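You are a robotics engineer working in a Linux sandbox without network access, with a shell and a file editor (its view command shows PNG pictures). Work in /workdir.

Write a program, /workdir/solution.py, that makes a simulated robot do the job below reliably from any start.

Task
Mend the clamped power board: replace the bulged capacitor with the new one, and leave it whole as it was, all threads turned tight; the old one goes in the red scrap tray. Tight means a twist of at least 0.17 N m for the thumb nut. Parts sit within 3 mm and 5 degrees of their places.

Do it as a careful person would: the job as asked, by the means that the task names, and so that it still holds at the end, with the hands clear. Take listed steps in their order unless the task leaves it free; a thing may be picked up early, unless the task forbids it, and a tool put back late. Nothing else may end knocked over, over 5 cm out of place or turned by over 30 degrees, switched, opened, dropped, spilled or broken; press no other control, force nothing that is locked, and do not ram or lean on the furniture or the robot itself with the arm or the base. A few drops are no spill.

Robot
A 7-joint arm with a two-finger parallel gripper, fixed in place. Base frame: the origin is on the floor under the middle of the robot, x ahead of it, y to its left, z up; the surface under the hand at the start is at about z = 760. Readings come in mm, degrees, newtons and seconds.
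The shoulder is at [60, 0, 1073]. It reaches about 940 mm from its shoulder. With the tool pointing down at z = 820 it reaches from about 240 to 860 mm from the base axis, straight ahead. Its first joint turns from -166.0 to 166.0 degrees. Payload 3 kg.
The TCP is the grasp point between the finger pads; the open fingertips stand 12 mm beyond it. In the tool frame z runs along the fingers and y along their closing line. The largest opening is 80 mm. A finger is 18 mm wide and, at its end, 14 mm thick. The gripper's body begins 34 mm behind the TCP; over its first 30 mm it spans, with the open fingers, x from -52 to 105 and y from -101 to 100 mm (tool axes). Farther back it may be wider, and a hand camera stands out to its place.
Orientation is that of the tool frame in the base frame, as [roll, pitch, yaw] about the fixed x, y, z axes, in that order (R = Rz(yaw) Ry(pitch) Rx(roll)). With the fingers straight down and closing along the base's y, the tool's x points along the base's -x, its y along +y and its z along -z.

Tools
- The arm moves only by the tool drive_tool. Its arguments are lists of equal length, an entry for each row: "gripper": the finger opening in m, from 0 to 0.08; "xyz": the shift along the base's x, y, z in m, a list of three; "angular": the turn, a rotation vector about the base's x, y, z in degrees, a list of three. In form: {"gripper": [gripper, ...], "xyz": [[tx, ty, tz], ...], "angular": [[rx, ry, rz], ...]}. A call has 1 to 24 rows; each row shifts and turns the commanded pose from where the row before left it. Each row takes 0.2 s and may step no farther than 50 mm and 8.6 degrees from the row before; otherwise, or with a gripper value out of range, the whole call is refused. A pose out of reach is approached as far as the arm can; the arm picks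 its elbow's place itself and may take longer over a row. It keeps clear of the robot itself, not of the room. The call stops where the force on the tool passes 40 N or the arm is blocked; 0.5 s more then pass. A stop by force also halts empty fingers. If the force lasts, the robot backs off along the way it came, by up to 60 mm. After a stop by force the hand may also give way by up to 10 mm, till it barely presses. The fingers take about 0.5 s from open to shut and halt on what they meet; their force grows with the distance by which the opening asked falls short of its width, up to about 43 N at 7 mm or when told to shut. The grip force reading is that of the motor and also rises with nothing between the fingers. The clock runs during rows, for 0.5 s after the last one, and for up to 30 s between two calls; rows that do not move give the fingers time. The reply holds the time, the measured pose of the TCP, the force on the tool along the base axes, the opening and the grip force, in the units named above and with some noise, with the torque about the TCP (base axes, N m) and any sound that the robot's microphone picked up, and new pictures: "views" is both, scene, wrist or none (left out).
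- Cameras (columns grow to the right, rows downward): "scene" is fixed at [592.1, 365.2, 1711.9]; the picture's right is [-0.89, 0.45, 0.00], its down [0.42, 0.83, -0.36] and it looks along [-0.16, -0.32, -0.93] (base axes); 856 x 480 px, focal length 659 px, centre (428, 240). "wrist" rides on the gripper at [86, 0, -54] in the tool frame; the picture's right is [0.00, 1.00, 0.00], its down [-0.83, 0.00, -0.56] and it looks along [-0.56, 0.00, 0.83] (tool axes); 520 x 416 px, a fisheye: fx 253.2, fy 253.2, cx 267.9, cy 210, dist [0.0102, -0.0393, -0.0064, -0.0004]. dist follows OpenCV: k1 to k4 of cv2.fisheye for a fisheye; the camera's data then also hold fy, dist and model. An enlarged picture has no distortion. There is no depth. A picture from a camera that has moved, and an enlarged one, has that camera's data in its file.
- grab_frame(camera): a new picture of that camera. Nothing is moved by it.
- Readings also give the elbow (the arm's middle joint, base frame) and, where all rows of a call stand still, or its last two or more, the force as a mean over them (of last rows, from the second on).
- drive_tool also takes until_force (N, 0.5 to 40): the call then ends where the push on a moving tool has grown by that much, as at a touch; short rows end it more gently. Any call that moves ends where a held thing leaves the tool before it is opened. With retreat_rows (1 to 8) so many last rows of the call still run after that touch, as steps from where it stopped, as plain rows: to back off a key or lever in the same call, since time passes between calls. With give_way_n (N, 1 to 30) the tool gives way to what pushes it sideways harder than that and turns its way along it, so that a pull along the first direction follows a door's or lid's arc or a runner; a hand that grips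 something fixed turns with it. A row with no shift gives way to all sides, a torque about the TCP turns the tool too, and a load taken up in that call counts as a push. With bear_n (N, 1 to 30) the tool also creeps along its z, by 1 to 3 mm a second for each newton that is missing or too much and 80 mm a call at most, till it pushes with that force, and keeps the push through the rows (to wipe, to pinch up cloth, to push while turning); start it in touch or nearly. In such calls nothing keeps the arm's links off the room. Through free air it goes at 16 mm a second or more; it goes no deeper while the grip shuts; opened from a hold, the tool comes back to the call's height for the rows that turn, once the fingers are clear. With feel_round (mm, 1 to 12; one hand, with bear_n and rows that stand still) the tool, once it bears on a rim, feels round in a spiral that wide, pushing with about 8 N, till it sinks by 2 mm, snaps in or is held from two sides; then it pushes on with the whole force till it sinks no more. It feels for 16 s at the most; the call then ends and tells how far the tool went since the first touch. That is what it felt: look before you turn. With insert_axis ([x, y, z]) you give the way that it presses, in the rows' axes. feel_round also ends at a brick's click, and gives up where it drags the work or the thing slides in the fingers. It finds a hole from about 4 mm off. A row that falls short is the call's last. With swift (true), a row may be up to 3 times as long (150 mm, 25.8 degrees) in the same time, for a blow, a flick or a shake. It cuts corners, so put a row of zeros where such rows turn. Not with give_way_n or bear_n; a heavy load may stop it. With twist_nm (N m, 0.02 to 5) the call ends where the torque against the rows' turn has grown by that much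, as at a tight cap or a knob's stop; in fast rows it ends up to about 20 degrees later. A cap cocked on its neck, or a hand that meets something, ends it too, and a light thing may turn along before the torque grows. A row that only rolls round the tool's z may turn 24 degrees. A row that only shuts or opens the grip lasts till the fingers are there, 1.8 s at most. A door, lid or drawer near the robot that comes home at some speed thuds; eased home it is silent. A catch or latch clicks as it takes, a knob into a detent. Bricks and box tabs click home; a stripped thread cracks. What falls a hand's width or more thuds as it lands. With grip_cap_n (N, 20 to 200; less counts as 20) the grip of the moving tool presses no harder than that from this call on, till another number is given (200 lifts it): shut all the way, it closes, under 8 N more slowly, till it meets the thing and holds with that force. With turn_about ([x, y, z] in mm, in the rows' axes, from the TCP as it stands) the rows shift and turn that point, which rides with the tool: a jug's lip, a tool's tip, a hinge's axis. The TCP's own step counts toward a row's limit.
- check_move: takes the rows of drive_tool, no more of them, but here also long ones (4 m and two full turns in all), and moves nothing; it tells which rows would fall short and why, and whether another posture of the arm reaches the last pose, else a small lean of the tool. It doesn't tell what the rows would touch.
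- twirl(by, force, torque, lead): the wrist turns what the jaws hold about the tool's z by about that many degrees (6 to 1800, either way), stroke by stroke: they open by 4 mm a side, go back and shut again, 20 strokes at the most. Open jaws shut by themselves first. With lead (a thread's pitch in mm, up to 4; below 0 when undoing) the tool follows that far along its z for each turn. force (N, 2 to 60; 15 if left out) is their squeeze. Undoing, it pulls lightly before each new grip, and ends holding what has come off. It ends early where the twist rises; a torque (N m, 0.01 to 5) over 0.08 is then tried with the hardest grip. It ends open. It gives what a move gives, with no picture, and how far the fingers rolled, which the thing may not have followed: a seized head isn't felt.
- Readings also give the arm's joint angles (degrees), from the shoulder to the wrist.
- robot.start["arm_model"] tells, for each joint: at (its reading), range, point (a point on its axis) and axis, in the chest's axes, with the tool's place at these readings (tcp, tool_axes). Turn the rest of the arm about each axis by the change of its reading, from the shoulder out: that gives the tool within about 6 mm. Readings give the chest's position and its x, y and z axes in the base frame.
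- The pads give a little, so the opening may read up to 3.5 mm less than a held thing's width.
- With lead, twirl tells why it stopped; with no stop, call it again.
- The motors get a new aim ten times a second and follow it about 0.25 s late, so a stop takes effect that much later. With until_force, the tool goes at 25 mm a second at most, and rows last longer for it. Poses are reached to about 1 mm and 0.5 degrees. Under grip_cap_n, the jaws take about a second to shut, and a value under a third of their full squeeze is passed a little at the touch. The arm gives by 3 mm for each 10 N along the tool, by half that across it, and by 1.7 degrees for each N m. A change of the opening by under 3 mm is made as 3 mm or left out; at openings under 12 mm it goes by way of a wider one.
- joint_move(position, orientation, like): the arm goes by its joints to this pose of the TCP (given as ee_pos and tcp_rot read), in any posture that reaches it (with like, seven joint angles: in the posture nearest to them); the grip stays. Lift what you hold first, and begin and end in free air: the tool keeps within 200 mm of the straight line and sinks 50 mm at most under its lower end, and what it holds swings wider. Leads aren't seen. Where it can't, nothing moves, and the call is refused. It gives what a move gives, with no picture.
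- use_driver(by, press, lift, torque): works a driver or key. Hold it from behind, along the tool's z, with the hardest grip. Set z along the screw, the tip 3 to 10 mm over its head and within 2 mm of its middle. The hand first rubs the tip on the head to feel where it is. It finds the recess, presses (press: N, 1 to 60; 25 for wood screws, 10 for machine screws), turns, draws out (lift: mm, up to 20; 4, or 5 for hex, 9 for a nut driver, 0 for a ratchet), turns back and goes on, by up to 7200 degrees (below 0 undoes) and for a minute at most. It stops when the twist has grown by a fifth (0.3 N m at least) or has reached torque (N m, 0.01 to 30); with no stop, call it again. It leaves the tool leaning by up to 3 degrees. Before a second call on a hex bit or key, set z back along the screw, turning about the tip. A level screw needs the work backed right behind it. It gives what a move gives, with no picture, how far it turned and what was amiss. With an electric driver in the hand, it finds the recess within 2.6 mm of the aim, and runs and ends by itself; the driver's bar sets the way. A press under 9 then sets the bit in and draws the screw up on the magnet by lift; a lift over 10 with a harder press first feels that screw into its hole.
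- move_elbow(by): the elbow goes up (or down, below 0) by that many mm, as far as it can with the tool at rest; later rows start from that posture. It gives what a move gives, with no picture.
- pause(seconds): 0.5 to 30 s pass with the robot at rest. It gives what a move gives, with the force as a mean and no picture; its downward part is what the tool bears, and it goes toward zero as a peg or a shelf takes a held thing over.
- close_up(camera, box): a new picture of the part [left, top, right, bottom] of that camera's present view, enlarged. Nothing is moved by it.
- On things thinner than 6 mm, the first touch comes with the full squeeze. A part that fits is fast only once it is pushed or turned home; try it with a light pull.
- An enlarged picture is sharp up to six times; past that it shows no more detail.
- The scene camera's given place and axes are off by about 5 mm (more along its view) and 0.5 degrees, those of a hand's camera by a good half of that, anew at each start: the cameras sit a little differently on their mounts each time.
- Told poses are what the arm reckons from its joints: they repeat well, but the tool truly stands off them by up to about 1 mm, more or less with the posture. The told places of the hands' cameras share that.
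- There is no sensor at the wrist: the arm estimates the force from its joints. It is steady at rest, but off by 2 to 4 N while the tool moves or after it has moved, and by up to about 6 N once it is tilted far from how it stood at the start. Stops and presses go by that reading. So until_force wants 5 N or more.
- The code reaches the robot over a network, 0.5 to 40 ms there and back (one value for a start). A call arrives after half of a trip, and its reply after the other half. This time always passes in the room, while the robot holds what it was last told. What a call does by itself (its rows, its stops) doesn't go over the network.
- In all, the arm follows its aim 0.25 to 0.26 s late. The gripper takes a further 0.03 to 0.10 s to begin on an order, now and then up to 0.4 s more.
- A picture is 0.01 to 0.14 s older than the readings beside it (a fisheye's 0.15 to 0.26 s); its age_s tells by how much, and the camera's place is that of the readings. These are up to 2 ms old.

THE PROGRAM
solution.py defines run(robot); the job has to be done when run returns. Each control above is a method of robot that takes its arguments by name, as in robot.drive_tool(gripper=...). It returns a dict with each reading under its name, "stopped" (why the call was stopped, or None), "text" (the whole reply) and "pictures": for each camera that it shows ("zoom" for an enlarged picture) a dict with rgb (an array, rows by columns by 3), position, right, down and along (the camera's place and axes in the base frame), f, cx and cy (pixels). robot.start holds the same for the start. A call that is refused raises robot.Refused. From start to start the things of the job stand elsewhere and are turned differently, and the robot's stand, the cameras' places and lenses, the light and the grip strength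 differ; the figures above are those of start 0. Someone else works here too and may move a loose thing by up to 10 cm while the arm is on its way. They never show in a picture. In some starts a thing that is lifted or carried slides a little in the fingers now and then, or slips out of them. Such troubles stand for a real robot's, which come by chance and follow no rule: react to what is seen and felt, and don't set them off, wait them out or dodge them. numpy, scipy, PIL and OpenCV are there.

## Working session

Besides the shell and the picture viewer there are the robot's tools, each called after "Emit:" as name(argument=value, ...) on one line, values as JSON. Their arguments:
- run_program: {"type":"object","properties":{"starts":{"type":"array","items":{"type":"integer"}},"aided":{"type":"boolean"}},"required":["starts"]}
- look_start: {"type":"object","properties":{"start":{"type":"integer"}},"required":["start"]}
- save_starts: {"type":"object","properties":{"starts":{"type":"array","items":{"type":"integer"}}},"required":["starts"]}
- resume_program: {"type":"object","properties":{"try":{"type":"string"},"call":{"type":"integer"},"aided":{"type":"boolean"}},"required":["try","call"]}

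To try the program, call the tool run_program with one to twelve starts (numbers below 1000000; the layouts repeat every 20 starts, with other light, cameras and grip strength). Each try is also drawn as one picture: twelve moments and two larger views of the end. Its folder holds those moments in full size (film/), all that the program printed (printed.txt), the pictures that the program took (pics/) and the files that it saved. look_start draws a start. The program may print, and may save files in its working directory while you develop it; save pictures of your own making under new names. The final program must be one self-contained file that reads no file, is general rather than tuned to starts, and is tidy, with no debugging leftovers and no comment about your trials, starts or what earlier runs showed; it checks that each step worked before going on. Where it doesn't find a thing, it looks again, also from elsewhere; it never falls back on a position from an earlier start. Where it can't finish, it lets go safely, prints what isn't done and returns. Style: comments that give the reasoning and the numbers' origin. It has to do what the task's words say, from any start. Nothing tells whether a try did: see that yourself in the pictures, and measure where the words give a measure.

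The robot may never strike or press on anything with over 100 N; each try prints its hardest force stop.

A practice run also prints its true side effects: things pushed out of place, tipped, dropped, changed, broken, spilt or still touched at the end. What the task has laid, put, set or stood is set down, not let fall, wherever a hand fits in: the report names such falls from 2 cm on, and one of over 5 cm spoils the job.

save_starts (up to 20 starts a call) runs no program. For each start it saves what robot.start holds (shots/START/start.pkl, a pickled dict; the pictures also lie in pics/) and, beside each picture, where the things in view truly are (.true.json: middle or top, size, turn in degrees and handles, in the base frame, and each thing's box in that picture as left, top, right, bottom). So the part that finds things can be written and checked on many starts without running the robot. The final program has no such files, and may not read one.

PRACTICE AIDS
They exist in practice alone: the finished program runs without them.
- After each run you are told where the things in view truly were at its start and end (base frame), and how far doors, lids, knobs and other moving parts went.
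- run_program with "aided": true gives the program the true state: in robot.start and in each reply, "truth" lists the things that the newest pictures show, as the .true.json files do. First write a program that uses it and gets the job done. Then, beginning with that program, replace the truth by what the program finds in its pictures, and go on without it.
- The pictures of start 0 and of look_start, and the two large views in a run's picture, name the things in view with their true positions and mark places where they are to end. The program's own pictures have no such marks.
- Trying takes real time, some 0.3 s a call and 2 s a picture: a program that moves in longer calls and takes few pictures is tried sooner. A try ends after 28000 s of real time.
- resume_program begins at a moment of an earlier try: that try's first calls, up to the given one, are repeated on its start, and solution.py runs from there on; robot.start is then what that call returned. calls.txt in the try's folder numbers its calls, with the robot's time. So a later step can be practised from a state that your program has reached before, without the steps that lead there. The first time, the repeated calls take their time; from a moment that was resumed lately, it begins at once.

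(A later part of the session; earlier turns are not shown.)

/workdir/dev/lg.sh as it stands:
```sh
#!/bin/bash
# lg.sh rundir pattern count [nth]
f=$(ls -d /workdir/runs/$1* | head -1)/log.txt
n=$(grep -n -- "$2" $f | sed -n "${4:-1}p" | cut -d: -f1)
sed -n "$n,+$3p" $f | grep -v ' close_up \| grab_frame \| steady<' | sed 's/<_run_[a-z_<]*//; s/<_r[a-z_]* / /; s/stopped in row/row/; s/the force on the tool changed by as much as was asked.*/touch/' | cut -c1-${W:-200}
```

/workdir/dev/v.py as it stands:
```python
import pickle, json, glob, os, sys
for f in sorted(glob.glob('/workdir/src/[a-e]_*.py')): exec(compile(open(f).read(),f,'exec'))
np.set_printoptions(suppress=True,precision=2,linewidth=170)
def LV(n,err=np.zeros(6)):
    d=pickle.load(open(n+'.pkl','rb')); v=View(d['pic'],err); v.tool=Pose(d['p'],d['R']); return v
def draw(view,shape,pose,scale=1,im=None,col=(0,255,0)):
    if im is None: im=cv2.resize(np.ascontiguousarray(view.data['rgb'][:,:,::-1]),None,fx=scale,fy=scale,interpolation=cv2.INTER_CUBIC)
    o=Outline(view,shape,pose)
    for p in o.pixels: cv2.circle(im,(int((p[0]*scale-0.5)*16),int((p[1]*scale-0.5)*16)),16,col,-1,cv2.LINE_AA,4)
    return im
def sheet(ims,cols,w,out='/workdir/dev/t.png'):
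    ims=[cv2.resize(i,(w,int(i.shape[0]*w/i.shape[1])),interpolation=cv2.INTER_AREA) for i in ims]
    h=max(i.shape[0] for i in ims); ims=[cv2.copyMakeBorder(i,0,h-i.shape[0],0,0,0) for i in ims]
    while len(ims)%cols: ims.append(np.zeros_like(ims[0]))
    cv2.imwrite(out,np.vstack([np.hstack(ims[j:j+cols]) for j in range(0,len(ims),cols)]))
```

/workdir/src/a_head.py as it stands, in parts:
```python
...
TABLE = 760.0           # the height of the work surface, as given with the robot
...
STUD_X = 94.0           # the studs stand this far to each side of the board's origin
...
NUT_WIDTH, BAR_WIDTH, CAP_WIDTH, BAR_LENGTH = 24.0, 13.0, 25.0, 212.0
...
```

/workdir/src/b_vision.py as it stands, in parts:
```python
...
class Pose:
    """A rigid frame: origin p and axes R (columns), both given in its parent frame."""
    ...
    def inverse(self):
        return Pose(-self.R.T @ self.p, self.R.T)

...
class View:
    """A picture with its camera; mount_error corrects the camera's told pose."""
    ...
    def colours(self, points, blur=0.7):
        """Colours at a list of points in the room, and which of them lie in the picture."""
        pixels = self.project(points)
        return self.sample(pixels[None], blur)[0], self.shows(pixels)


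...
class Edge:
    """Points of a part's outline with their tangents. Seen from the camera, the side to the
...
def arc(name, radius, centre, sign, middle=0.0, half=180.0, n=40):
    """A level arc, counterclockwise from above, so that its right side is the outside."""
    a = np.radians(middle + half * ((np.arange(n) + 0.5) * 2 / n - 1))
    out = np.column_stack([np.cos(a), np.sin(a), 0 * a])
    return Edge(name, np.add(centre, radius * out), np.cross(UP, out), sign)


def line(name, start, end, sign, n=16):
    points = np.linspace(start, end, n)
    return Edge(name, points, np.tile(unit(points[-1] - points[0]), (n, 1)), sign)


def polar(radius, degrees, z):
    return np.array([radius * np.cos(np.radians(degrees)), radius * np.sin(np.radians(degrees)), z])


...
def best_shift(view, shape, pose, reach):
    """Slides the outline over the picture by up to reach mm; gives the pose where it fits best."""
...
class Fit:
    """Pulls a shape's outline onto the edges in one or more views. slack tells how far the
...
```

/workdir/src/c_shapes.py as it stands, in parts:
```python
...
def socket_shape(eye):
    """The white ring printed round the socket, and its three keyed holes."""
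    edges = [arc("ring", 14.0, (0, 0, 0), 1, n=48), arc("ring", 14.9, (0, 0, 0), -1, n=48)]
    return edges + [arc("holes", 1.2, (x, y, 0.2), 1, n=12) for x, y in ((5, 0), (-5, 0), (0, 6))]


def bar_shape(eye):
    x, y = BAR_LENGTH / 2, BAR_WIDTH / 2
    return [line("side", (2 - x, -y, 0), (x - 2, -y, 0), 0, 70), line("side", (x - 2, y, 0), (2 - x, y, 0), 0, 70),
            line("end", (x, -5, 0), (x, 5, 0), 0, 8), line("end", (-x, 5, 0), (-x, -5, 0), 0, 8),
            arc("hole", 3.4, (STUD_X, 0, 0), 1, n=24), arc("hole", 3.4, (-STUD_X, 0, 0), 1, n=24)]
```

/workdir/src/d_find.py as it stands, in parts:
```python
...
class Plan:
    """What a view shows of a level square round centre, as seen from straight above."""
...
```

```bash
cd /workdir && for s in 3 5; do echo == $s; W=180 dev/lg.sh 017_start$s 'shut_on<grasp<fit_new' 30; done; echo == 4; tail -8 runs/017_start4/log.txt | cut -c1-200; for s in 2 7; do echo == $s; tail -8 runs/017_start$s/log.txt | cut -c1-220; done
```

```text
== 3
144 t521 grip<shut_on<grasp<fit_new (196.3 68.4 35.3|-12.8 r0.2 p-0.2) F [0.2, -0.1, 1.6] w 24.1 45.0 q7 -76.1  
      TRUTH new capacitor(196 69 26|-12 t0)
      TRUTH capacitor hold(196 68 8|-12 t0)
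145 t523 rise<fit_new (195.6 68.5 60.5|-12.8 r0.2 p-0.2) F [-0.4, -0.1, -0.1] w 24.1 45.1 q7 -77.0  
      TRUTH new capacitor(196 69 51|-12 t0)
      FIT held_cap_shape (147,) (195.4 67.2 71.1|-12.7 r0.5 p-0.4) d [-0.76 -1.22  0.18] hand [ 0.15 -1.29 10.72] [ 0.11 -0.16  0.31] 0.92 {'disc': 1.0, 'foot': 0.96, 'rim': 0.95, 
148 t525 rise<travel<fit_new (196.2 68.0 140.0|-12.9 r0.2 p-0.1) F [-0.7, 2.1, 0.3] w 24.1 45.1 q7 -80.6  
      TRUTH new capacitor(196 69 130|-12 t0)
149 t527 go<travel<fit_new (-1.0 1.1 139.8|-0.0 r-0.4 p-0.2) F [1.8, 0.4, 1.7] w 24.1 44.5 q7 -75.2  
      TRUTH new capacitor(-1 2 131|0 t0)
150 t528 go<travel<fit_new (0.4 2.4 110.9|0.1 r-0.2 p0.4) F [1.1, 0.0, 1.2] w 0.0 33.6 q7 -72.8  row 2: the held thing left the tool; the commanded pose is now the measured one
      TRUTH new capacitor(11 -20 42|29 t90)
!!! TROUBLE Slipped the new capacitor slipped out of the fingers
mount [ 0.19  0.65  3.88  0.31 -0.3   0.08] board (array([479.66, 309.8 , 760.1 ]), np.float64(-45.07305892642959)) spots ['(170.0 -92.0 8.0|0.0 r0.0 p0.0)', '(10.0 -92.0 14.0|0.0 
== 5
138 t520 grip<shut_on<grasp<fit_new (203.9 8.5 36.2|-5.9 r0.1 p0.2) F [1.5, -2.3, 1.4] w 24.1 46.1 q7 -93.6  
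      TRUTH new capacitor(203 9 26|-5 t0)
139 t521 rise<fit_new (203.6 8.2 61.0|-5.9 r0.1 p0.2) F [0.6, -1.2, -1.0] w 24.1 46.0 q7 -95.2  
      TRUTH new capacitor(203 8 50|-5 t0)
      TRUTH capacitor hold(203 10 8|-6 t0)
      TRUTH new capacitor(203 9 50|-5 t0)
      FIT held_cap_shape (141,) (203.6 7.3 70.7|-5.8 r-0.3 p0.2) d [-0.79 -0.75  0.06] hand [ 0.02 -1.09  9.79] [ 0.09  0.   -0.39] 0.94 {'disc': 1.0, 'foot': 1.0, 'rim': 1.0, 'sid
142 t524 rise<travel<fit_new (203.6 8.9 140.3|-5.9 r0.1 p0.2) F [0.9, -1.5, 0.3] w 0.0 34.5 q7 -100.9 {'heard': 'thud'} row 4: the held thing left the tool; the commanded pose is n
      TRUTH new capacitor(284 187 36|15 t158)
      TRUTH capacitor hold(203 8 8|-5 t0)
!!! TROUBLE Slipped the new capacitor slipped out of the fingers
mount [-1.04 -0.53 -1.11  0.08  0.17  0.04] board (array([480.29, 239.09, 760.  ]), np.float64(-45.04407475473775)) spots ['(-170.0 -108.0 8.0|-0.0 r0.0 p0.0)', '(90.0 -92.0 14.0|-
== 4
91 t472 rise<remove_bar (-3.2 0.4 104.4|179.7 r-0.0 p-0.0) F [-3.0, -1.5, -1.1] w 12.2 47.4 q7 63.1  
      TRUTH hold-down bar(-0 -1 96|-0 t0)
92 t473 rise<travel<set_down<remove_bar (-3.3 -0.0 140.6|179.7 r0.1 p-0.1) F [-1.5, -0.9, 0.5] w 12.2 47.1 q7 58.1  
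      TRUTH hold-down bar(-0 -1 131|-0 t0)
93 t476 go<travel<set_down<remove_bar (-146.1 -92.5 139.1|-179.8 r-0.1 p-0.0) F [-2.0, -2.0, 0.2] w 12.2 47.1 q7 34.8  
      TRUTH hold-down bar(-143 -93 131|-0 t0)
!!! TROUBLE Trouble a pose was out of reach
mount [-0.11  0.08  0.73  0.01  0.04 -0.17] board (array([ 409.65, -170.16,  760.12]), np.float64(-89.97713694608076)) spots ['(-170.0 -108.0 8.0|-0.0 r0.0 p0.0)', '(90.0 -92.0 14.0|-0.0 r0.0 p0.0)', 
== 2
147 t528 go<travel<fit_new (-1.1 -0.4 111.3|-0.2 r1.1 p0.2) F [0.2, 1.8, -1.1] w 24.3 44.2 q7 -95.6  
      TRUTH new capacitor(-1 -0 101|0 t0)
148 t529 steady<look_at<measure<fit_new (-0.3 -0.6 110.8|-0.2 r1.1 p0.2) F [0.5, 1.2, -0.8] w 24.3 43.8 q7 -95.7  
      TRUTH new capacitor(-1 -0 100|0 t0)
149 close_up look_at<measure<fit_new
      FIT socket_shape (149,) (-0.2 0.1 30.0|0.0 r0.0 p0.0) d [-0.25  0.38 -0.03] hand [  0.43  -0.84 -80.81] [ 0.19 -0.2  -1.1 ] 0.36 {'holes': 0.53, 'ring': 0.3}
!!! TROUBLE Trouble the socket isn't free
mount [ 2.02 -3.74 -3.52  0.33 -0.07  0.03] board (array([587.63, 205.91, 760.02]), np.float64(-45.006654455577454)) spots ['(-170.0 -108.0 8.0|0.0 r0.0 p0.0)', '(90.0 -92.0 14.0|0.0 r0.0 p0.0)', '(-10.0 -92.0 14.0|0.0 r
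== 7
      TRUTH new capacitor(-2 1 129|-0 t0)
147 t524 go<travel<fit_new (1.3 1.3 111.4|-0.7 r0.3 p-0.3) F [0.3, -0.3, 0.9] w 24.2 37.9 q7 -92.2  
      TRUTH new capacitor(-0 2 101|-1 t0)
148 t524 steady<look_at<measure<fit_new (1.3 1.2 111.5|-0.7 r0.2 p-0.3) F [0.2, -0.4, 0.9] w 24.2 37.9 q7 -92.2  
149 close_up look_at<measure<fit_new
      FIT socket_shape (149,) (-0.5 -0.1 30.0|0.0 r0.0 p0.0) d [-0.13  0.06 -0.04] hand [ -2.24  -1.59 -81.47] [ 0.65  0.3  -0.2 ] 0.36 {'holes': 1.0, 'ring': 0.12}
!!! TROUBLE Trouble the socket isn't free
mount [-0.33 -0.86  3.39 -0.24 -0.35 -0.14] board (array([516.02, 274.73, 760.25]), np.float64(-44.948444936568464)) spots ['(-170.0 -108.0 8.0|0.0 r0.0 p0.0)', '(90.0 -92.0 14.0|0.0 r0.0 p0.0)', '(-10.0 -92.0 14.0|0.0 r
```

View /workdir/runs/017_start5/film.png

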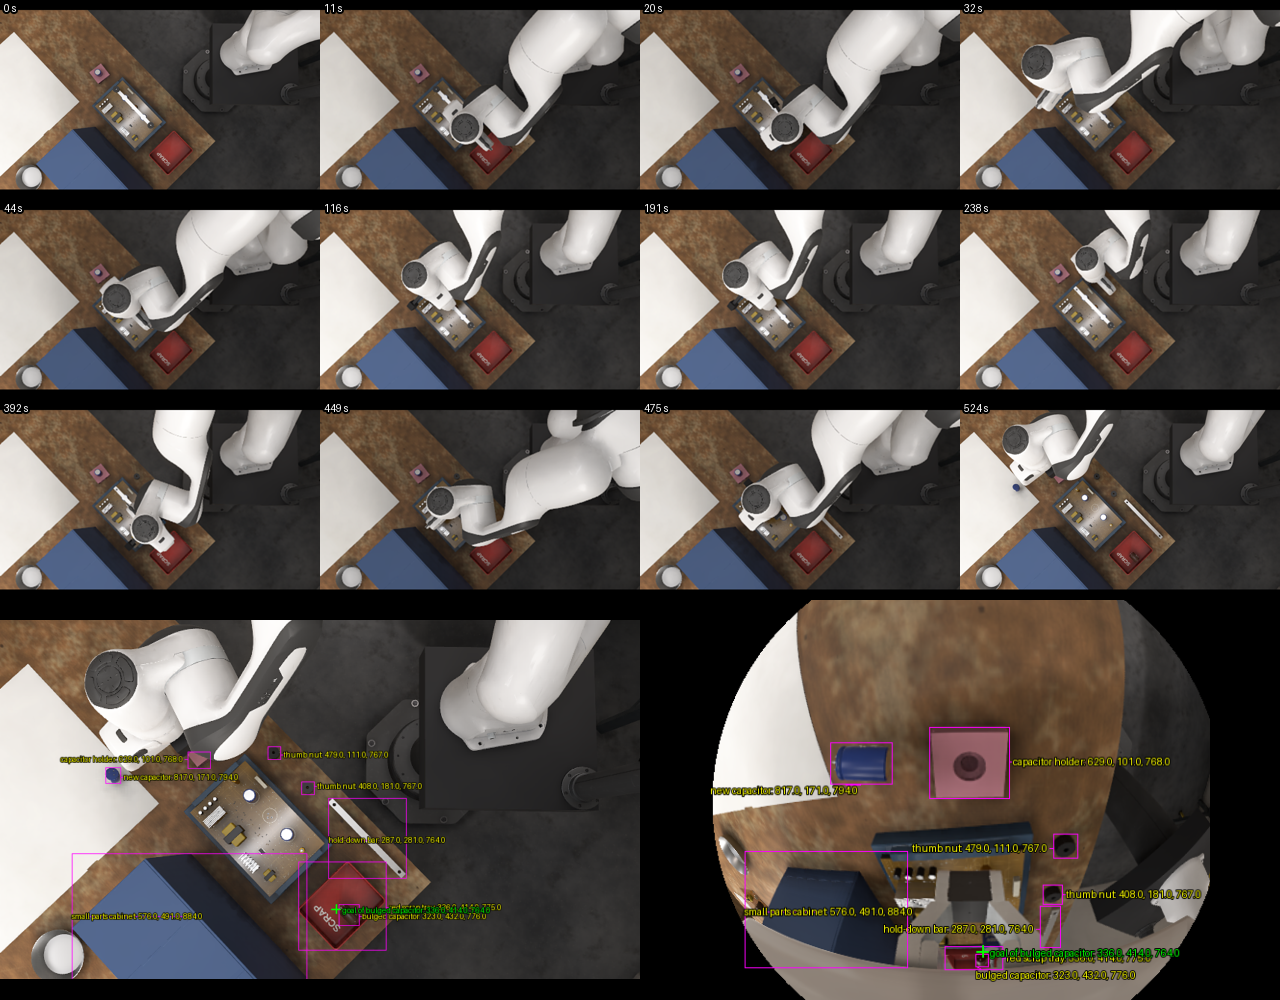

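```bash
cd /workdir && tail -12 runs/017_start6/log.txt | cut -c1-150; cat > dev/pv.py <<'E'
import sys,pickle,cv2
for f in sys.argv[1:]:
    d=pickle.load(open(f,'rb')); open(f[:-4]+'.png','wb').write(d['pic']['rgb'].tobytes())
E
python dev/pv.py runs/017_start6/v03*.pkl; cat dev/tile.py; ls runs/017_start6/v03*png; python dev/tile.py dev/t.png 3 520 runs/017_start6/v03*.png runs/017_start2/f149.jpg runs/017_start7/f149.jpg
```

```text
28 t35 rise<travel<overview<survey (94.5 0.4 219.9|-169.9 r-0.2 p-0.0) F [0.1, 0.3, 0.3] w 79.9 0.1 q7 57.6  
29 t38 go<travel<overview<survey (-0.6 -14.7 219.9|-90.1 r-0.1 p-0.0) F [1.6, 1.4, 0.5] w 79.9 0.2 q7 -9.0  
30 t38 steady<look<overview<survey (-0.6 -14.7 219.9|-90.1 r-0.1 p-0.0) F [0.9, 1.2, 0.2] w 79.9 0.1 q7 -9.0  
31 grab_frame look<overview<survey
32 t40 go<travel<overview<views_around<locate_h (-150.2 -15.0 220.0|-90.1 r0.1 p-0.1) F [0.1, 0.5, 0.6] w 79.9 0.0 q7 8.4  
33 t41 steady<look<overview<views_around<locate (-150.0 -15.4 220.1|-90.1 r-0.1 p-0.0) F [0.5, 0.8, 0.1] w 79.9 0.0 q7 8.2  
34 grab_frame look<overview<views_around<locate_holder
35 t44 go<travel<overview<views_around<locate_h (151.1 -15.6 219.7|-90.1 r-0.2 p-0.1) F [0.5, -0.2, -1.2] w 79.9 0.1 q7 -27.3  
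36 t45 steady<look<overview<views_around<locate (150.8 -15.4 219.9|-90.1 r-0.1 p-0.0) F [0.5, -0.2, -1.3] w 79.9 0.0 q7 -27.1  
37 grab_frame look<overview<views_around<locate_holder
!!! TROUBLE Trouble the new capacitor's holder isn't to be seen
mount [ 0.75  0.53 -3.65 -0.19 -0.17  0.16] board (array([409.34, 240.05, 759.76]), np.float64(-45.02505002361321)) spots [None, None, None]
import sys, cv2, numpy as np
out=sys.argv[1]; cols=int(sys.argv[2]); w=int(sys.argv[3]); fs=sys.argv[4:]
ims=[]
for f in fs:
    im=cv2.imread(f); 
    s=w/im.shape[1]; im=cv2.resize(im,None,fx=s,fy=s,interpolation=cv2.INTER_AREA if s<1 else cv2.INTER_CUBIC)
    cv2.putText(im,'/'.join(f.split('/')[-2:])[-34:],(4,14),0,0.45,(0,255,255),1)
    ims.append(im)
h=max(i.shape[0] for i in ims)
ims=[cv2.copyMakeBorder(i,0,h-i.shape[0],0,max(0,w-i.shape[1]),0)[:,:w] for i in ims]
while len(ims)%cols: ims.append(np.zeros_like(ims[0]))
cv2.imwrite(out,np.vstack([np.hstack(ims[j:j+cols]) for j in range(0,len(ims),cols)]))
runs/017_start6/v031.png
runs/017_start6/v034.png
runs/017_start6/v037.png
```

View /workdir/dev/t.png

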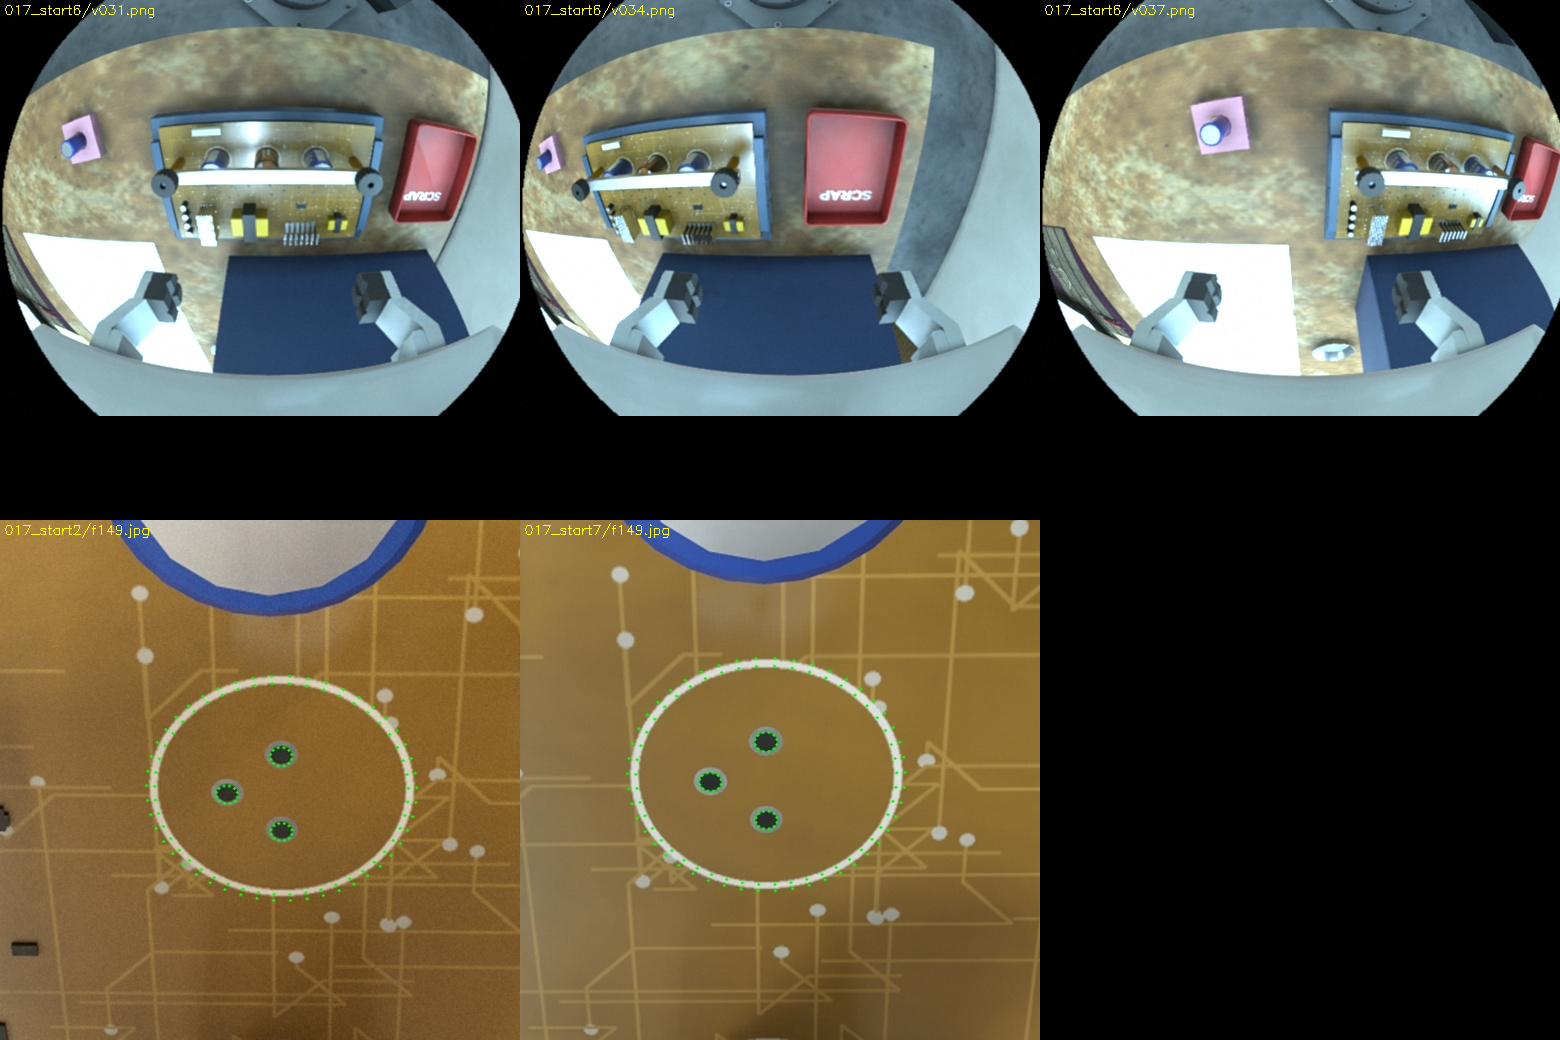

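```bash
cd /workdir && cat >> dev/v.py <<'E'
def LR(run,n):
    f=glob.glob('/workdir/runs/%s*/v%03d.pkl'%(run,n))[0] if isinstance(run,str) and not run.endswith('.pkl') else run
    d=pickle.load(open(f,'rb')); pic=dict(d['pic']); pic['rgb']=cv2.imdecode(pic['rgb'],1)[:,:,::-1].copy()
    v=View(pic,d['err']); v.tool=Pose(d['p'],d['R']); v.who=d['who']; v.board=d['board'] and Pose(*d['board']); return v
E
cat > dev/t8.py <<'E'
exec(open('/workdir/dev/v.py').read())
for run,n in (('016',166),('017_start2',149),('017_start7',149)):
    v=LR(run,n)
    g=v.board*Pose((0,0,30))
    holes=lambda eye:[arc("holes", 1.2, (x, y, 0.2), 1, n=12) for x, y in ((5, 0), (-5, 0), (0, 6))]
    p=Fit([v],holes,best_shift(v,holes,g,3)[0],(2,2,0,0,0,0)).pose
    mm=np.linalg.norm(p.p-v.camera.p)/v.focal[0]
    out=[]
    for r,s in ((13.8,1),(14.6,-1)):
        P=[]
        for a in range(0,360,10):
            rs=np.arange(r-1,r+1,0.02); c=v.colours(p(np.array([polar(x,a,0) for x in rs])))[0].mean(1); d=s*np.gradient(c); d=np.convolve(d,np.ones(9),'same'); P.append(polar(rs[np.argmax(d)],a,0)[:2])
        P=np.array(P); x=least_squares(lambda x:np.linalg.norm(P-x[:2],axis=1)-x[2],[0,0,14],loss='soft_l1',f_scale=.05).x; out.append(x)
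    print(run,v.board.inverse()(p.p),out)
E
python dev/t8.py; grep -n "FIT bar" runs/016_start1/log.txt | cut -c1-220; python dev/pv.py runs/016_start1/v{199,200,201,212,213,214}.pkl; python dev/tile.py dev/t.png 3 520 runs/016_start1/f{199,200,201}.jpg runs/016_start1/v{199,200,201}.png
```

```text
016 [-0.46  0.13 30.  ] [array([ 0.07,  0.01, 13.74]), array([ 0.08,  0.01, 14.62])]
017_start2 [ 0.12  0.1  30.  ] [array([ 0.09,  0.  , 13.66]), array([ 0.1 , -0.  , 14.54])]
017_start7 [-0.45 -0.12 30.  ] [array([ 0.08,  0.  , 13.71]), array([ 0.08,  0.  , 14.6 ])]
148:      FIT bar_shape (110,) (-0.3 -0.1 73.6|-0.1 r0.0 p0.6) d [-0.29  0.32 -0.43] hand [-3.29  0.32 -5.83] [-0.31  0.71  0.3 ] 0.81 {'end': 0.31, 'hole': 0.48, 'side': 0.98}
151:      FIT bar_shape (110, 111, 112) (-0.2 -0.2 73.2|-0.1 r0.0 p0.8) d [ 0.04 -0.15 -0.38] hand [-3.25  0.18 -6.2 ] [-0.28  0.85  0.32] 0.43 {'end': 0.27, 'hole': 0.3, 'side': 0.5}
266:      FIT bar_shape (186,) (166.5 -91.3 8.1|-0.3 r0.0 p0.0) d [-0.24 -0.18  0.  ] hand [ -4.25   0.95 -95.37] [0.2 0.4 0.1] 1.00 {'end': 1.0, 'hole': 1.0, 'side': 1.0}
286:      FIT bar_shape (199,) (0.4 0.4 102.7|0.1 r0.2 p0.3) d [ 0.12  0.47 -0.31] hand [-3.54  0.47 -5.32] [-0.04  0.59  0.1 ] 0.88 {'end': 0.5, 'hole': 0.73, 'side': 0.98}
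289:      FIT bar_shape (199, 200, 201) (0.3 0.3 102.4|0.1 r0.2 p0.4) d [-0.03 -0.11 -0.3 ] hand [-3.57  0.36 -5.63] [-0.    0.73  0.13] 0.48 {'end': 0.33, 'hole': 0.47, 'side': 0.5}
312:      FIT bar_shape (212,) (1.7 -0.5 105.5|-0.1 r-0.1 p0.1) d [1.28 0.11 0.36] hand [-2.29  0.47 -5.29] [-0.1   0.77  0.13] 0.89 {'end': 0.5, 'hole': 0.73, 'side': 0.99}
315:      FIT bar_shape (212, 213, 214) (1.9 -0.6 105.4|-0.0 r-0.0 p0.1) d [ 0.28 -0.12 -0.12] hand [-2.01  0.35 -5.41] [-0.06  0.85  0.16] 0.47 {'end': 0.33, 'hole': 0.46, 'side': 0.49}
322:      FIT bar_shape (218,) (-0.1 0.1 73.6|-0.0 r-0.1 p0.7) d [-0.31 -0.16  0.07] hand [-2.31  0.19 -5.33] [-0.14  1.2   0.16] 0.81 {'end': 0.38, 'hole': 0.46, 'side': 0.99}
325:      FIT bar_shape (218, 219, 220) (-0.1 -0.0 73.4|0.0 r-0.1 p0.8) d [ 0.01 -0.12 -0.29] hand [-2.31  0.07 -5.62] [-0.12  1.3   0.17] 0.43 {'end': 0.23, 'hole': 0.3, 'side': 0.5}
```

View /workdir/dev/t.png

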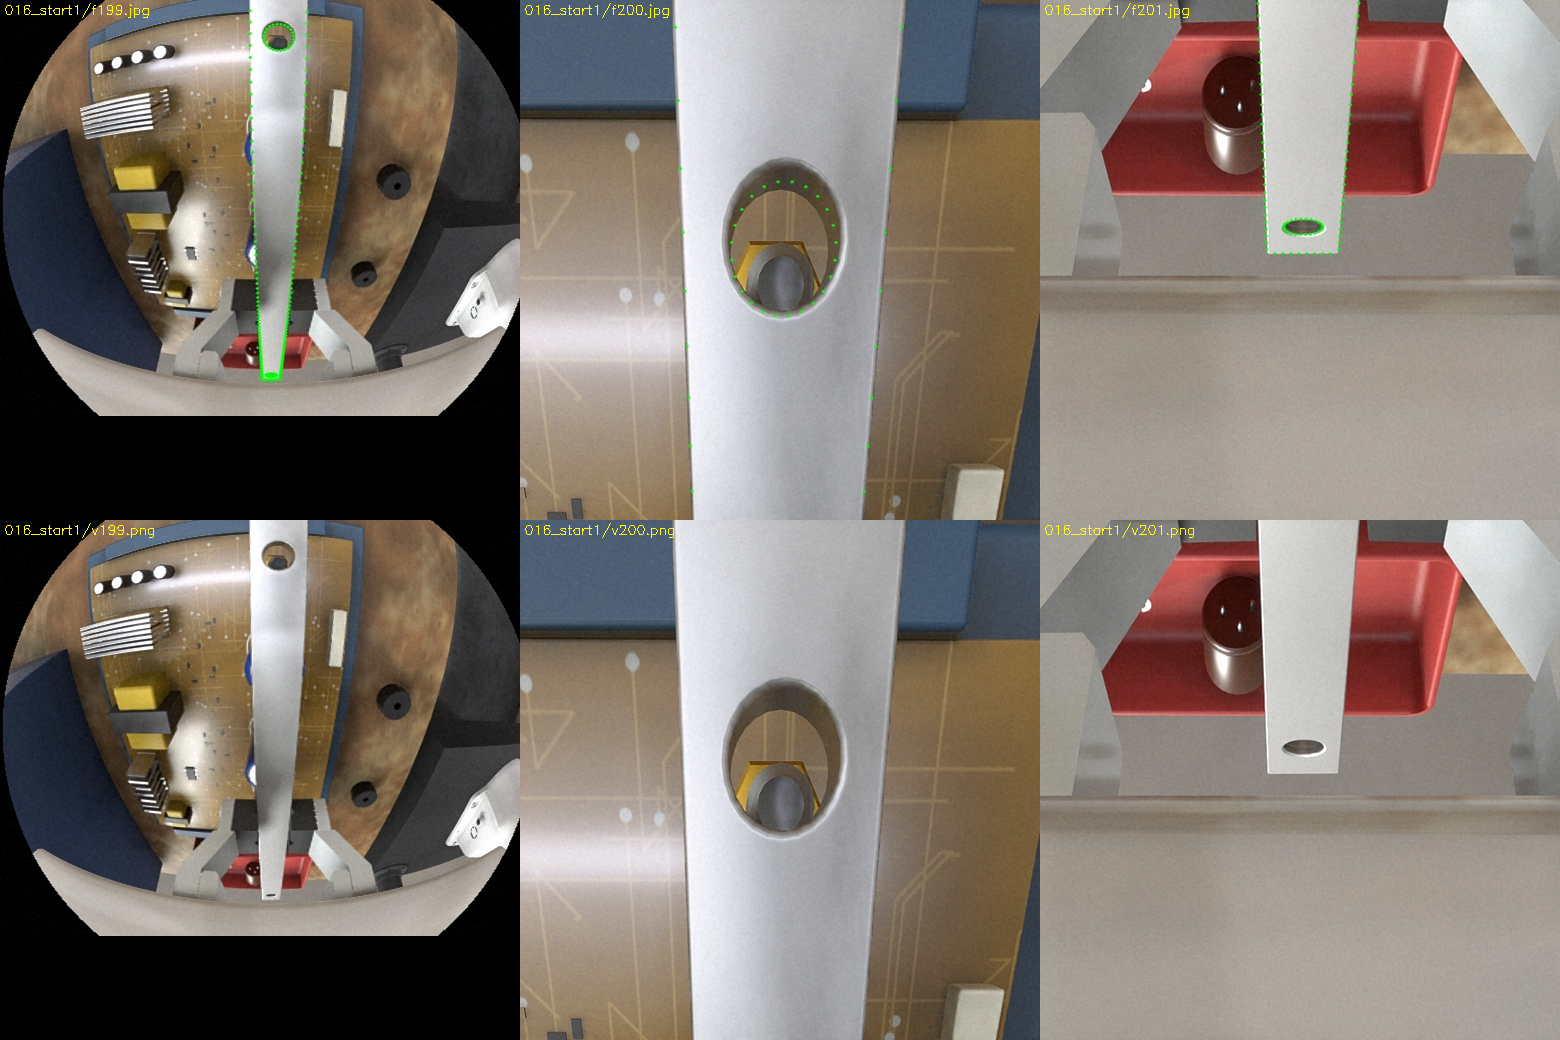

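```bash
cd /workdir && grep -h "FIT bar_shape ([0-9]*, [0-9]" runs/017*/log.txt | cut -c1-200; cat > dev/t9.py <<'E'
exec(open('/workdir/dev/v.py').read())
import re
def mk(r,y,x,zh=0):
    def sh(eye):
        # points lie closer together near the eye, so that they are spread evenly over the picture
        h=np.hypot(eye[1],eye[2]); xs=eye[0]+h*np.tan(np.linspace(np.arctan((2-x-eye[0])/h),np.arctan((x-2-eye[0])/h),90))
        e=[Edge('side',np.column_stack([xs,0*xs+s*y,0*xs]),np.tile([-s,0,0.],(90,1)),0) for s in (-1,1)]
        return e+[line("end", (x, -5, 0), (x, 5, 0), 0, 8), line("end", (-x, 5, 0), (-x, -5, 0), 0, 8),
            arc("hole", r, (STUD_X, 0, zh), 1, n=32), arc("hole", r, (-STUD_X, 0, zh), 1, n=32)]
    return sh
ims=[]
for d in sorted(glob.glob('runs/01[67]*')):
    m=re.search(r'FIT bar_shape \((\d+), (\d+), (\d+)\)',open(d+'/log.txt').read())
    if not m: continue
    vs=[LR(d[5:],int(k)) for k in m.groups()]; B=vs[0].board
    for r,y in ((3.75,6.5),(3.9,6.5),(3.75,6.4)):
        sh=mk(r,y,106)
        f=Fit(vs,sh,B*Pose((0,0,74)),(1,1,1,.5,1,.5),(14,10,7,5,3,3)); q=B.inverse()*f.pose
        names=np.concatenate([o.names for o in f.outlines]); vi=np.concatenate([[i]*len(o.names) for i,o in enumerate(f.outlines)])
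        print(d,r,y,q.p,Rotation.from_matrix(q.R).as_rotvec(degrees=True),'holemiss',[round(float(np.median(f.misses[(names=='hole')&(vi==i)])),1) for i in (1,2)],round(float(np.mean(np.abs(f.misses)<1.5)),2))
        if r==3.75 and y==6.5: ims+= [draw(vs[1],sh,f.pose),draw(vs[2],sh,f.pose)]
sheet(ims,4,400)
E
python dev/t9.py
```

```text
      FIT bar_shape (94, 95, 96) (0.2 0.7 73.2|0.1 r-0.0 p-0.3) d [ 0.03  0.09 -0.22] hand [-3.79 -1.09 -5.35] [-180.      0.31    0.12] 0.47 {'end': 0.65, 'hole': 0.33, 'side': 0.5}
      FIT bar_shape (97, 98, 99) (-0.8 -0.8 72.7|-0.0 r0.0 p-0.0) d [-0.12 -0.05 -0.58] hand [-4.   -1.41 -6.89] [ 0.08 -0.1  -0.3 ] 0.44 {'end': 0.27, 'hole': 0.33, 'side': 0.5}
      FIT bar_shape (88, 89, 90) (0.2 -1.0 73.6|-0.0 r0.0 p-0.2) d [ 0.   -0.12 -0.07] hand [-3.1   1.27 -5.62] [-179.91    0.24   -0.  ] 0.44 {'end': 0.27, 'hole': 0.35, 'side': 0.5}
      FIT bar_shape (94, 95, 96) (-0.2 -0.5 73.8|-0.0 r-0.0 p-0.3) d [-0.28  0.3  -0.18] hand [-3.35  0.88 -5.69] [179.93   0.07   0.01] 0.45 {'end': 0.44, 'hole': 0.33, 'side': 0.49}
      FIT bar_shape (95, 96, 97) (0.2 -0.4 73.0|0.0 r-0.0 p-0.4) d [ 0.14 -0.11 -0.09] hand [-3.41  0.65 -6.35] [179.99   0.18   0.2 ] 0.44 {'end': 0.31, 'hole': 0.35, 'side': 0.48}
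runs/016_start1 3.75 6.5 [ 0.11 -0.19 73.24] [ 0.02  0.79 -0.06] holemiss [-0.4, -0.9] 0.85
runs/016_start1 3.9 6.5 [ 0.28 -0.2  73.28] [ 0.02  0.79 -0.06] holemiss [0.6, -1.5] 0.85
runs/016_start1 3.75 6.4 [ 0.08 -0.16 73.76] [ 0.01  0.52 -0.05] holemiss [-0.1, -0.8] 0.85
runs/017_start2 3.75 6.5 [ 0.16  0.71 73.32] [-0.02 -0.35  0.1 ] holemiss [-0.3, -0.5] 0.89
runs/017_start2 3.9 6.5 [ 0.2   0.71 73.4 ] [ 0.   -0.34  0.1 ] holemiss [-1.9, -0.5] 0.85
runs/017_start2 3.75 6.4 [ 0.36  0.73 73.76] [-0.03 -0.02  0.09] holemiss [-2.6, -0.5] 0.87
runs/017_start3 3.75 6.5 [-0.01 -0.83 72.8 ] [ 0.01  0.19 -0.06] holemiss [-1.2, -1.8] 0.83
runs/017_start3 3.9 6.5 [ 0.12 -0.83 72.85] [-0.01  0.22 -0.05] holemiss [-1.5, -0.5] 0.82
runs/017_start3 3.75 6.4 [-0.06 -0.82 73.23] [ 0.03 -0.08 -0.07] holemiss [-0.8, -1.7] 0.84
runs/017_start4 3.75 6.5 [-0.49 -1.01 73.67] [-0.02 -0.34 -0.02] holemiss [-0.2, -1.0] 0.84
runs/017_start4 3.9 6.5 [-0.24 -1.02 73.65] [-0.02 -0.31 -0.03] holemiss [-0.0, -1.5] 0.84
runs/017_start4 3.75 6.4 [-0.31 -1.01 74.13] [-0.01 -0.05 -0.02] holemiss [-2.0, -0.7] 0.84
runs/017_start5 3.75 6.5 [-0.25 -0.5  73.88] [-0.02 -0.34 -0.03] holemiss [0.0, -0.3] 0.87
runs/017_start5 3.9 6.5 [-0.24 -0.51 73.94] [-0.03 -0.37 -0.03] holemiss [-2.0, -0.1] 0.83
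runs/017_start5 3.75 6.4 [ 0.03 -0.48 74.3 ] [-0.01 -0.   -0.  ] holemiss [-0.4, -0.5] 0.87
runs/017_start7 3.75 6.5 [-0.11 -0.44 73.12] [-0.03 -0.45  0.04] holemiss [-1.1, -0.5] 0.85
runs/017_start7 3.9 6.5 [-0.26 -0.45 73.18] [-0.01 -0.52  0.04] holemiss [-0.9, -1.0] 0.84
runs/017_start7 3.75 6.4 [-0.08 -0.46 73.55] [-0.03 -0.18  0.04] holemiss [-0.1, -0.7] 0.84
```

View /workdir/dev/t.png

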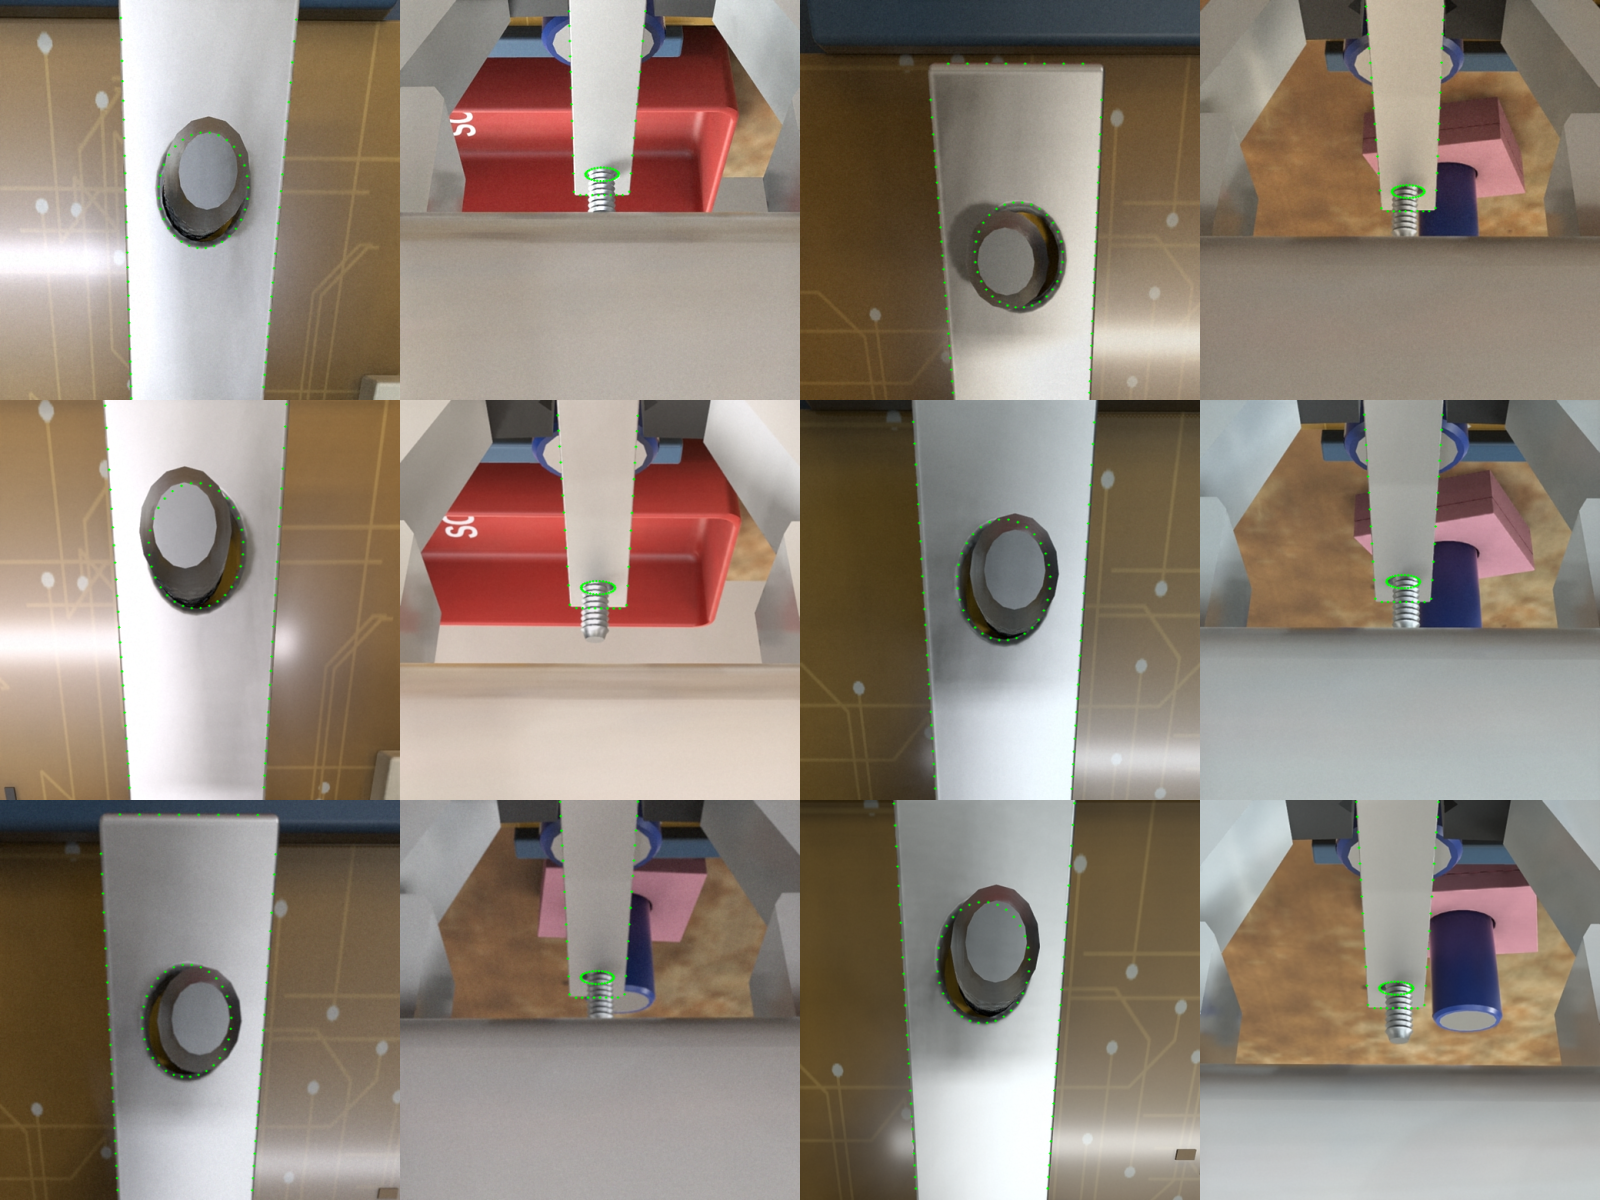

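```bash
cd /workdir && python - <<'E'
p='src/c_shapes.py'; s=open(p).read()
s=s.replace('arc("ring", 14.0,','arc("ring", 13.7,').replace('arc("ring", 14.9,','arc("ring", 14.6,')
i=s.index('def bar_shape')
s=s[:i]+'''def bar_shape(eye):
    """The edges are rounded, so the outline lies half a millimetre under the top."""
    x, y, z = BAR_LENGTH / 2, BAR_WIDTH / 2, -0.5
    edges = [line("side", (2 - x, -y, z), (x - 2, -y, z), 0, 80), line("side", (x - 2, y, z), (2 - x, y, z), 0, 80),
             line("end", (x, -5, z), (x, 5, z), 0, 10), line("end", (-x, 5, z), (-x, -5, z), 0, 10)]
    return edges + [arc("hole", 3.75, (side * STUD_X, 0, 0), 1, n=28) for side in (1, -1)]
'''
open(p,'w').write(s)
E
ls runs/013_start21 | head -40; sed -n 1,40p dev/t7.py
cat > dev/t10.py <<'E'
exec(open('/workdir/dev/v.py').read())
ims=[]
for d in sorted(glob.glob('runs/01[67]*')):
    for f in sorted(glob.glob(d+'/v*.pkl')):
        if 'overview<survey' in pickle.load(open(f,'rb'))['who']: last=f
    v=LR(last,0)
    plan=Plan(v,v.board.p,400,2,TABLE+16)
    r,g,b=np.moveaxis(np.log(plan.rgb+10),2,0)
    m=r+b-2*g
    ims+=[plan.rgb[:,:,::-1].astype(np.uint8),np.dstack([np.clip(128+m*200,0,255)]*3).astype(np.uint8),np.dstack([(m>0.2)*120+((m>0.2)&(r-g>0.05))*130]*3).astype(np.uint8)]
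sheet(ims,6,260)
E
python dev/t10.py
```

```text
calls.txt
caps.pkl
caps.png
film
film.png
new0.pkl
new0.png
new1.pkl
new1.png
nut00.pkl
nut00.png
nut01.pkl
nut01.png
nut03.pkl
nut03.png
nut10.pkl
nut10.png
nut11.pkl
nut11.png
nut12.pkl
nut12.png
over.pkl
over.png
over2.pkl
over2.png
pics
printed.txt
solution.py
truth.json
exec(open('/workdir/dev/v.py').read())
def st(v,P):
    c,ok=v.colours(P); h,s=hue_and_saturation(c[None]); h,s=h[0],s[0]
    return 'h%4.0f..%3.0f s%.2f..%.2f'%(*np.percentile(h,[3,97]),*np.percentile(s,[3,97]))
for d in sorted(glob.glob('runs/013_*')):
    T=json.load(open(d+'/truth.json')); bar=[t for t in T if t['name']=='hold-down bar'][0]; c=[t for t in T if t['name']=='new capacitor'][0]
    B=upright([*bar['centre'][:2],760],bar['yaw']); H=upright([*c['centre'][:2],776],c['yaw']); v=LV(d+'/over'); w=LV(d+'/over2'); z=LV(d+'/caps')
    caps=[np.median(blueness(z.colours(B(np.array([polar(12.4,a,h)+[x,0,0] for a in (-135,-125,-55,-45) for h in range(38,58,2)])))[0])) for x in SOCKETS_X]
    print(d[-2:],'table',st(v,B(grid(np.arange(-200,160,5),np.arange(-125,-70,5)))),'| tray',st(v,B(grid(np.arange(-275,-185,3),np.arange(-40,40,3),(25,)))),'| hold',st(w,H(grid(np.arange(-24,24,2),np.arange(-25,-17,2)))),st(v,H(grid(np.arange(-25,-17,2),np.arange(-24,24,2)))),np.round(caps,2))
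for i in range(40,60):
    t=[]
    for c in ('scene','wrist'): t+=json.load(open(f'shots/{i%20}/pics/000_{c}.true.json'))['things']
    bar=[x for x in t if x['name']=='hold-down bar'][0]; c=[x for x in t if x['name']=='new capacitor'][0]
    B=upright([*bar['centre'][:2],760],bar['yaw']); H=upright([*c['centre'][:2],776],c['yaw'])
    v=View(pickle.load(open(f'shots/{i}/start.pkl','rb'))['pictures']['scene'])
    print(i,'table',st(v,B(grid(np.arange(-200,160,5),np.arange(-120,-75,5)))),'| tray',st(v,B(grid(np.arange(-265,-185,3),np.arange(-30,30,3),(25,)))),'| hold',st(v,H(grid((-19,19),(-19,19)))))
```

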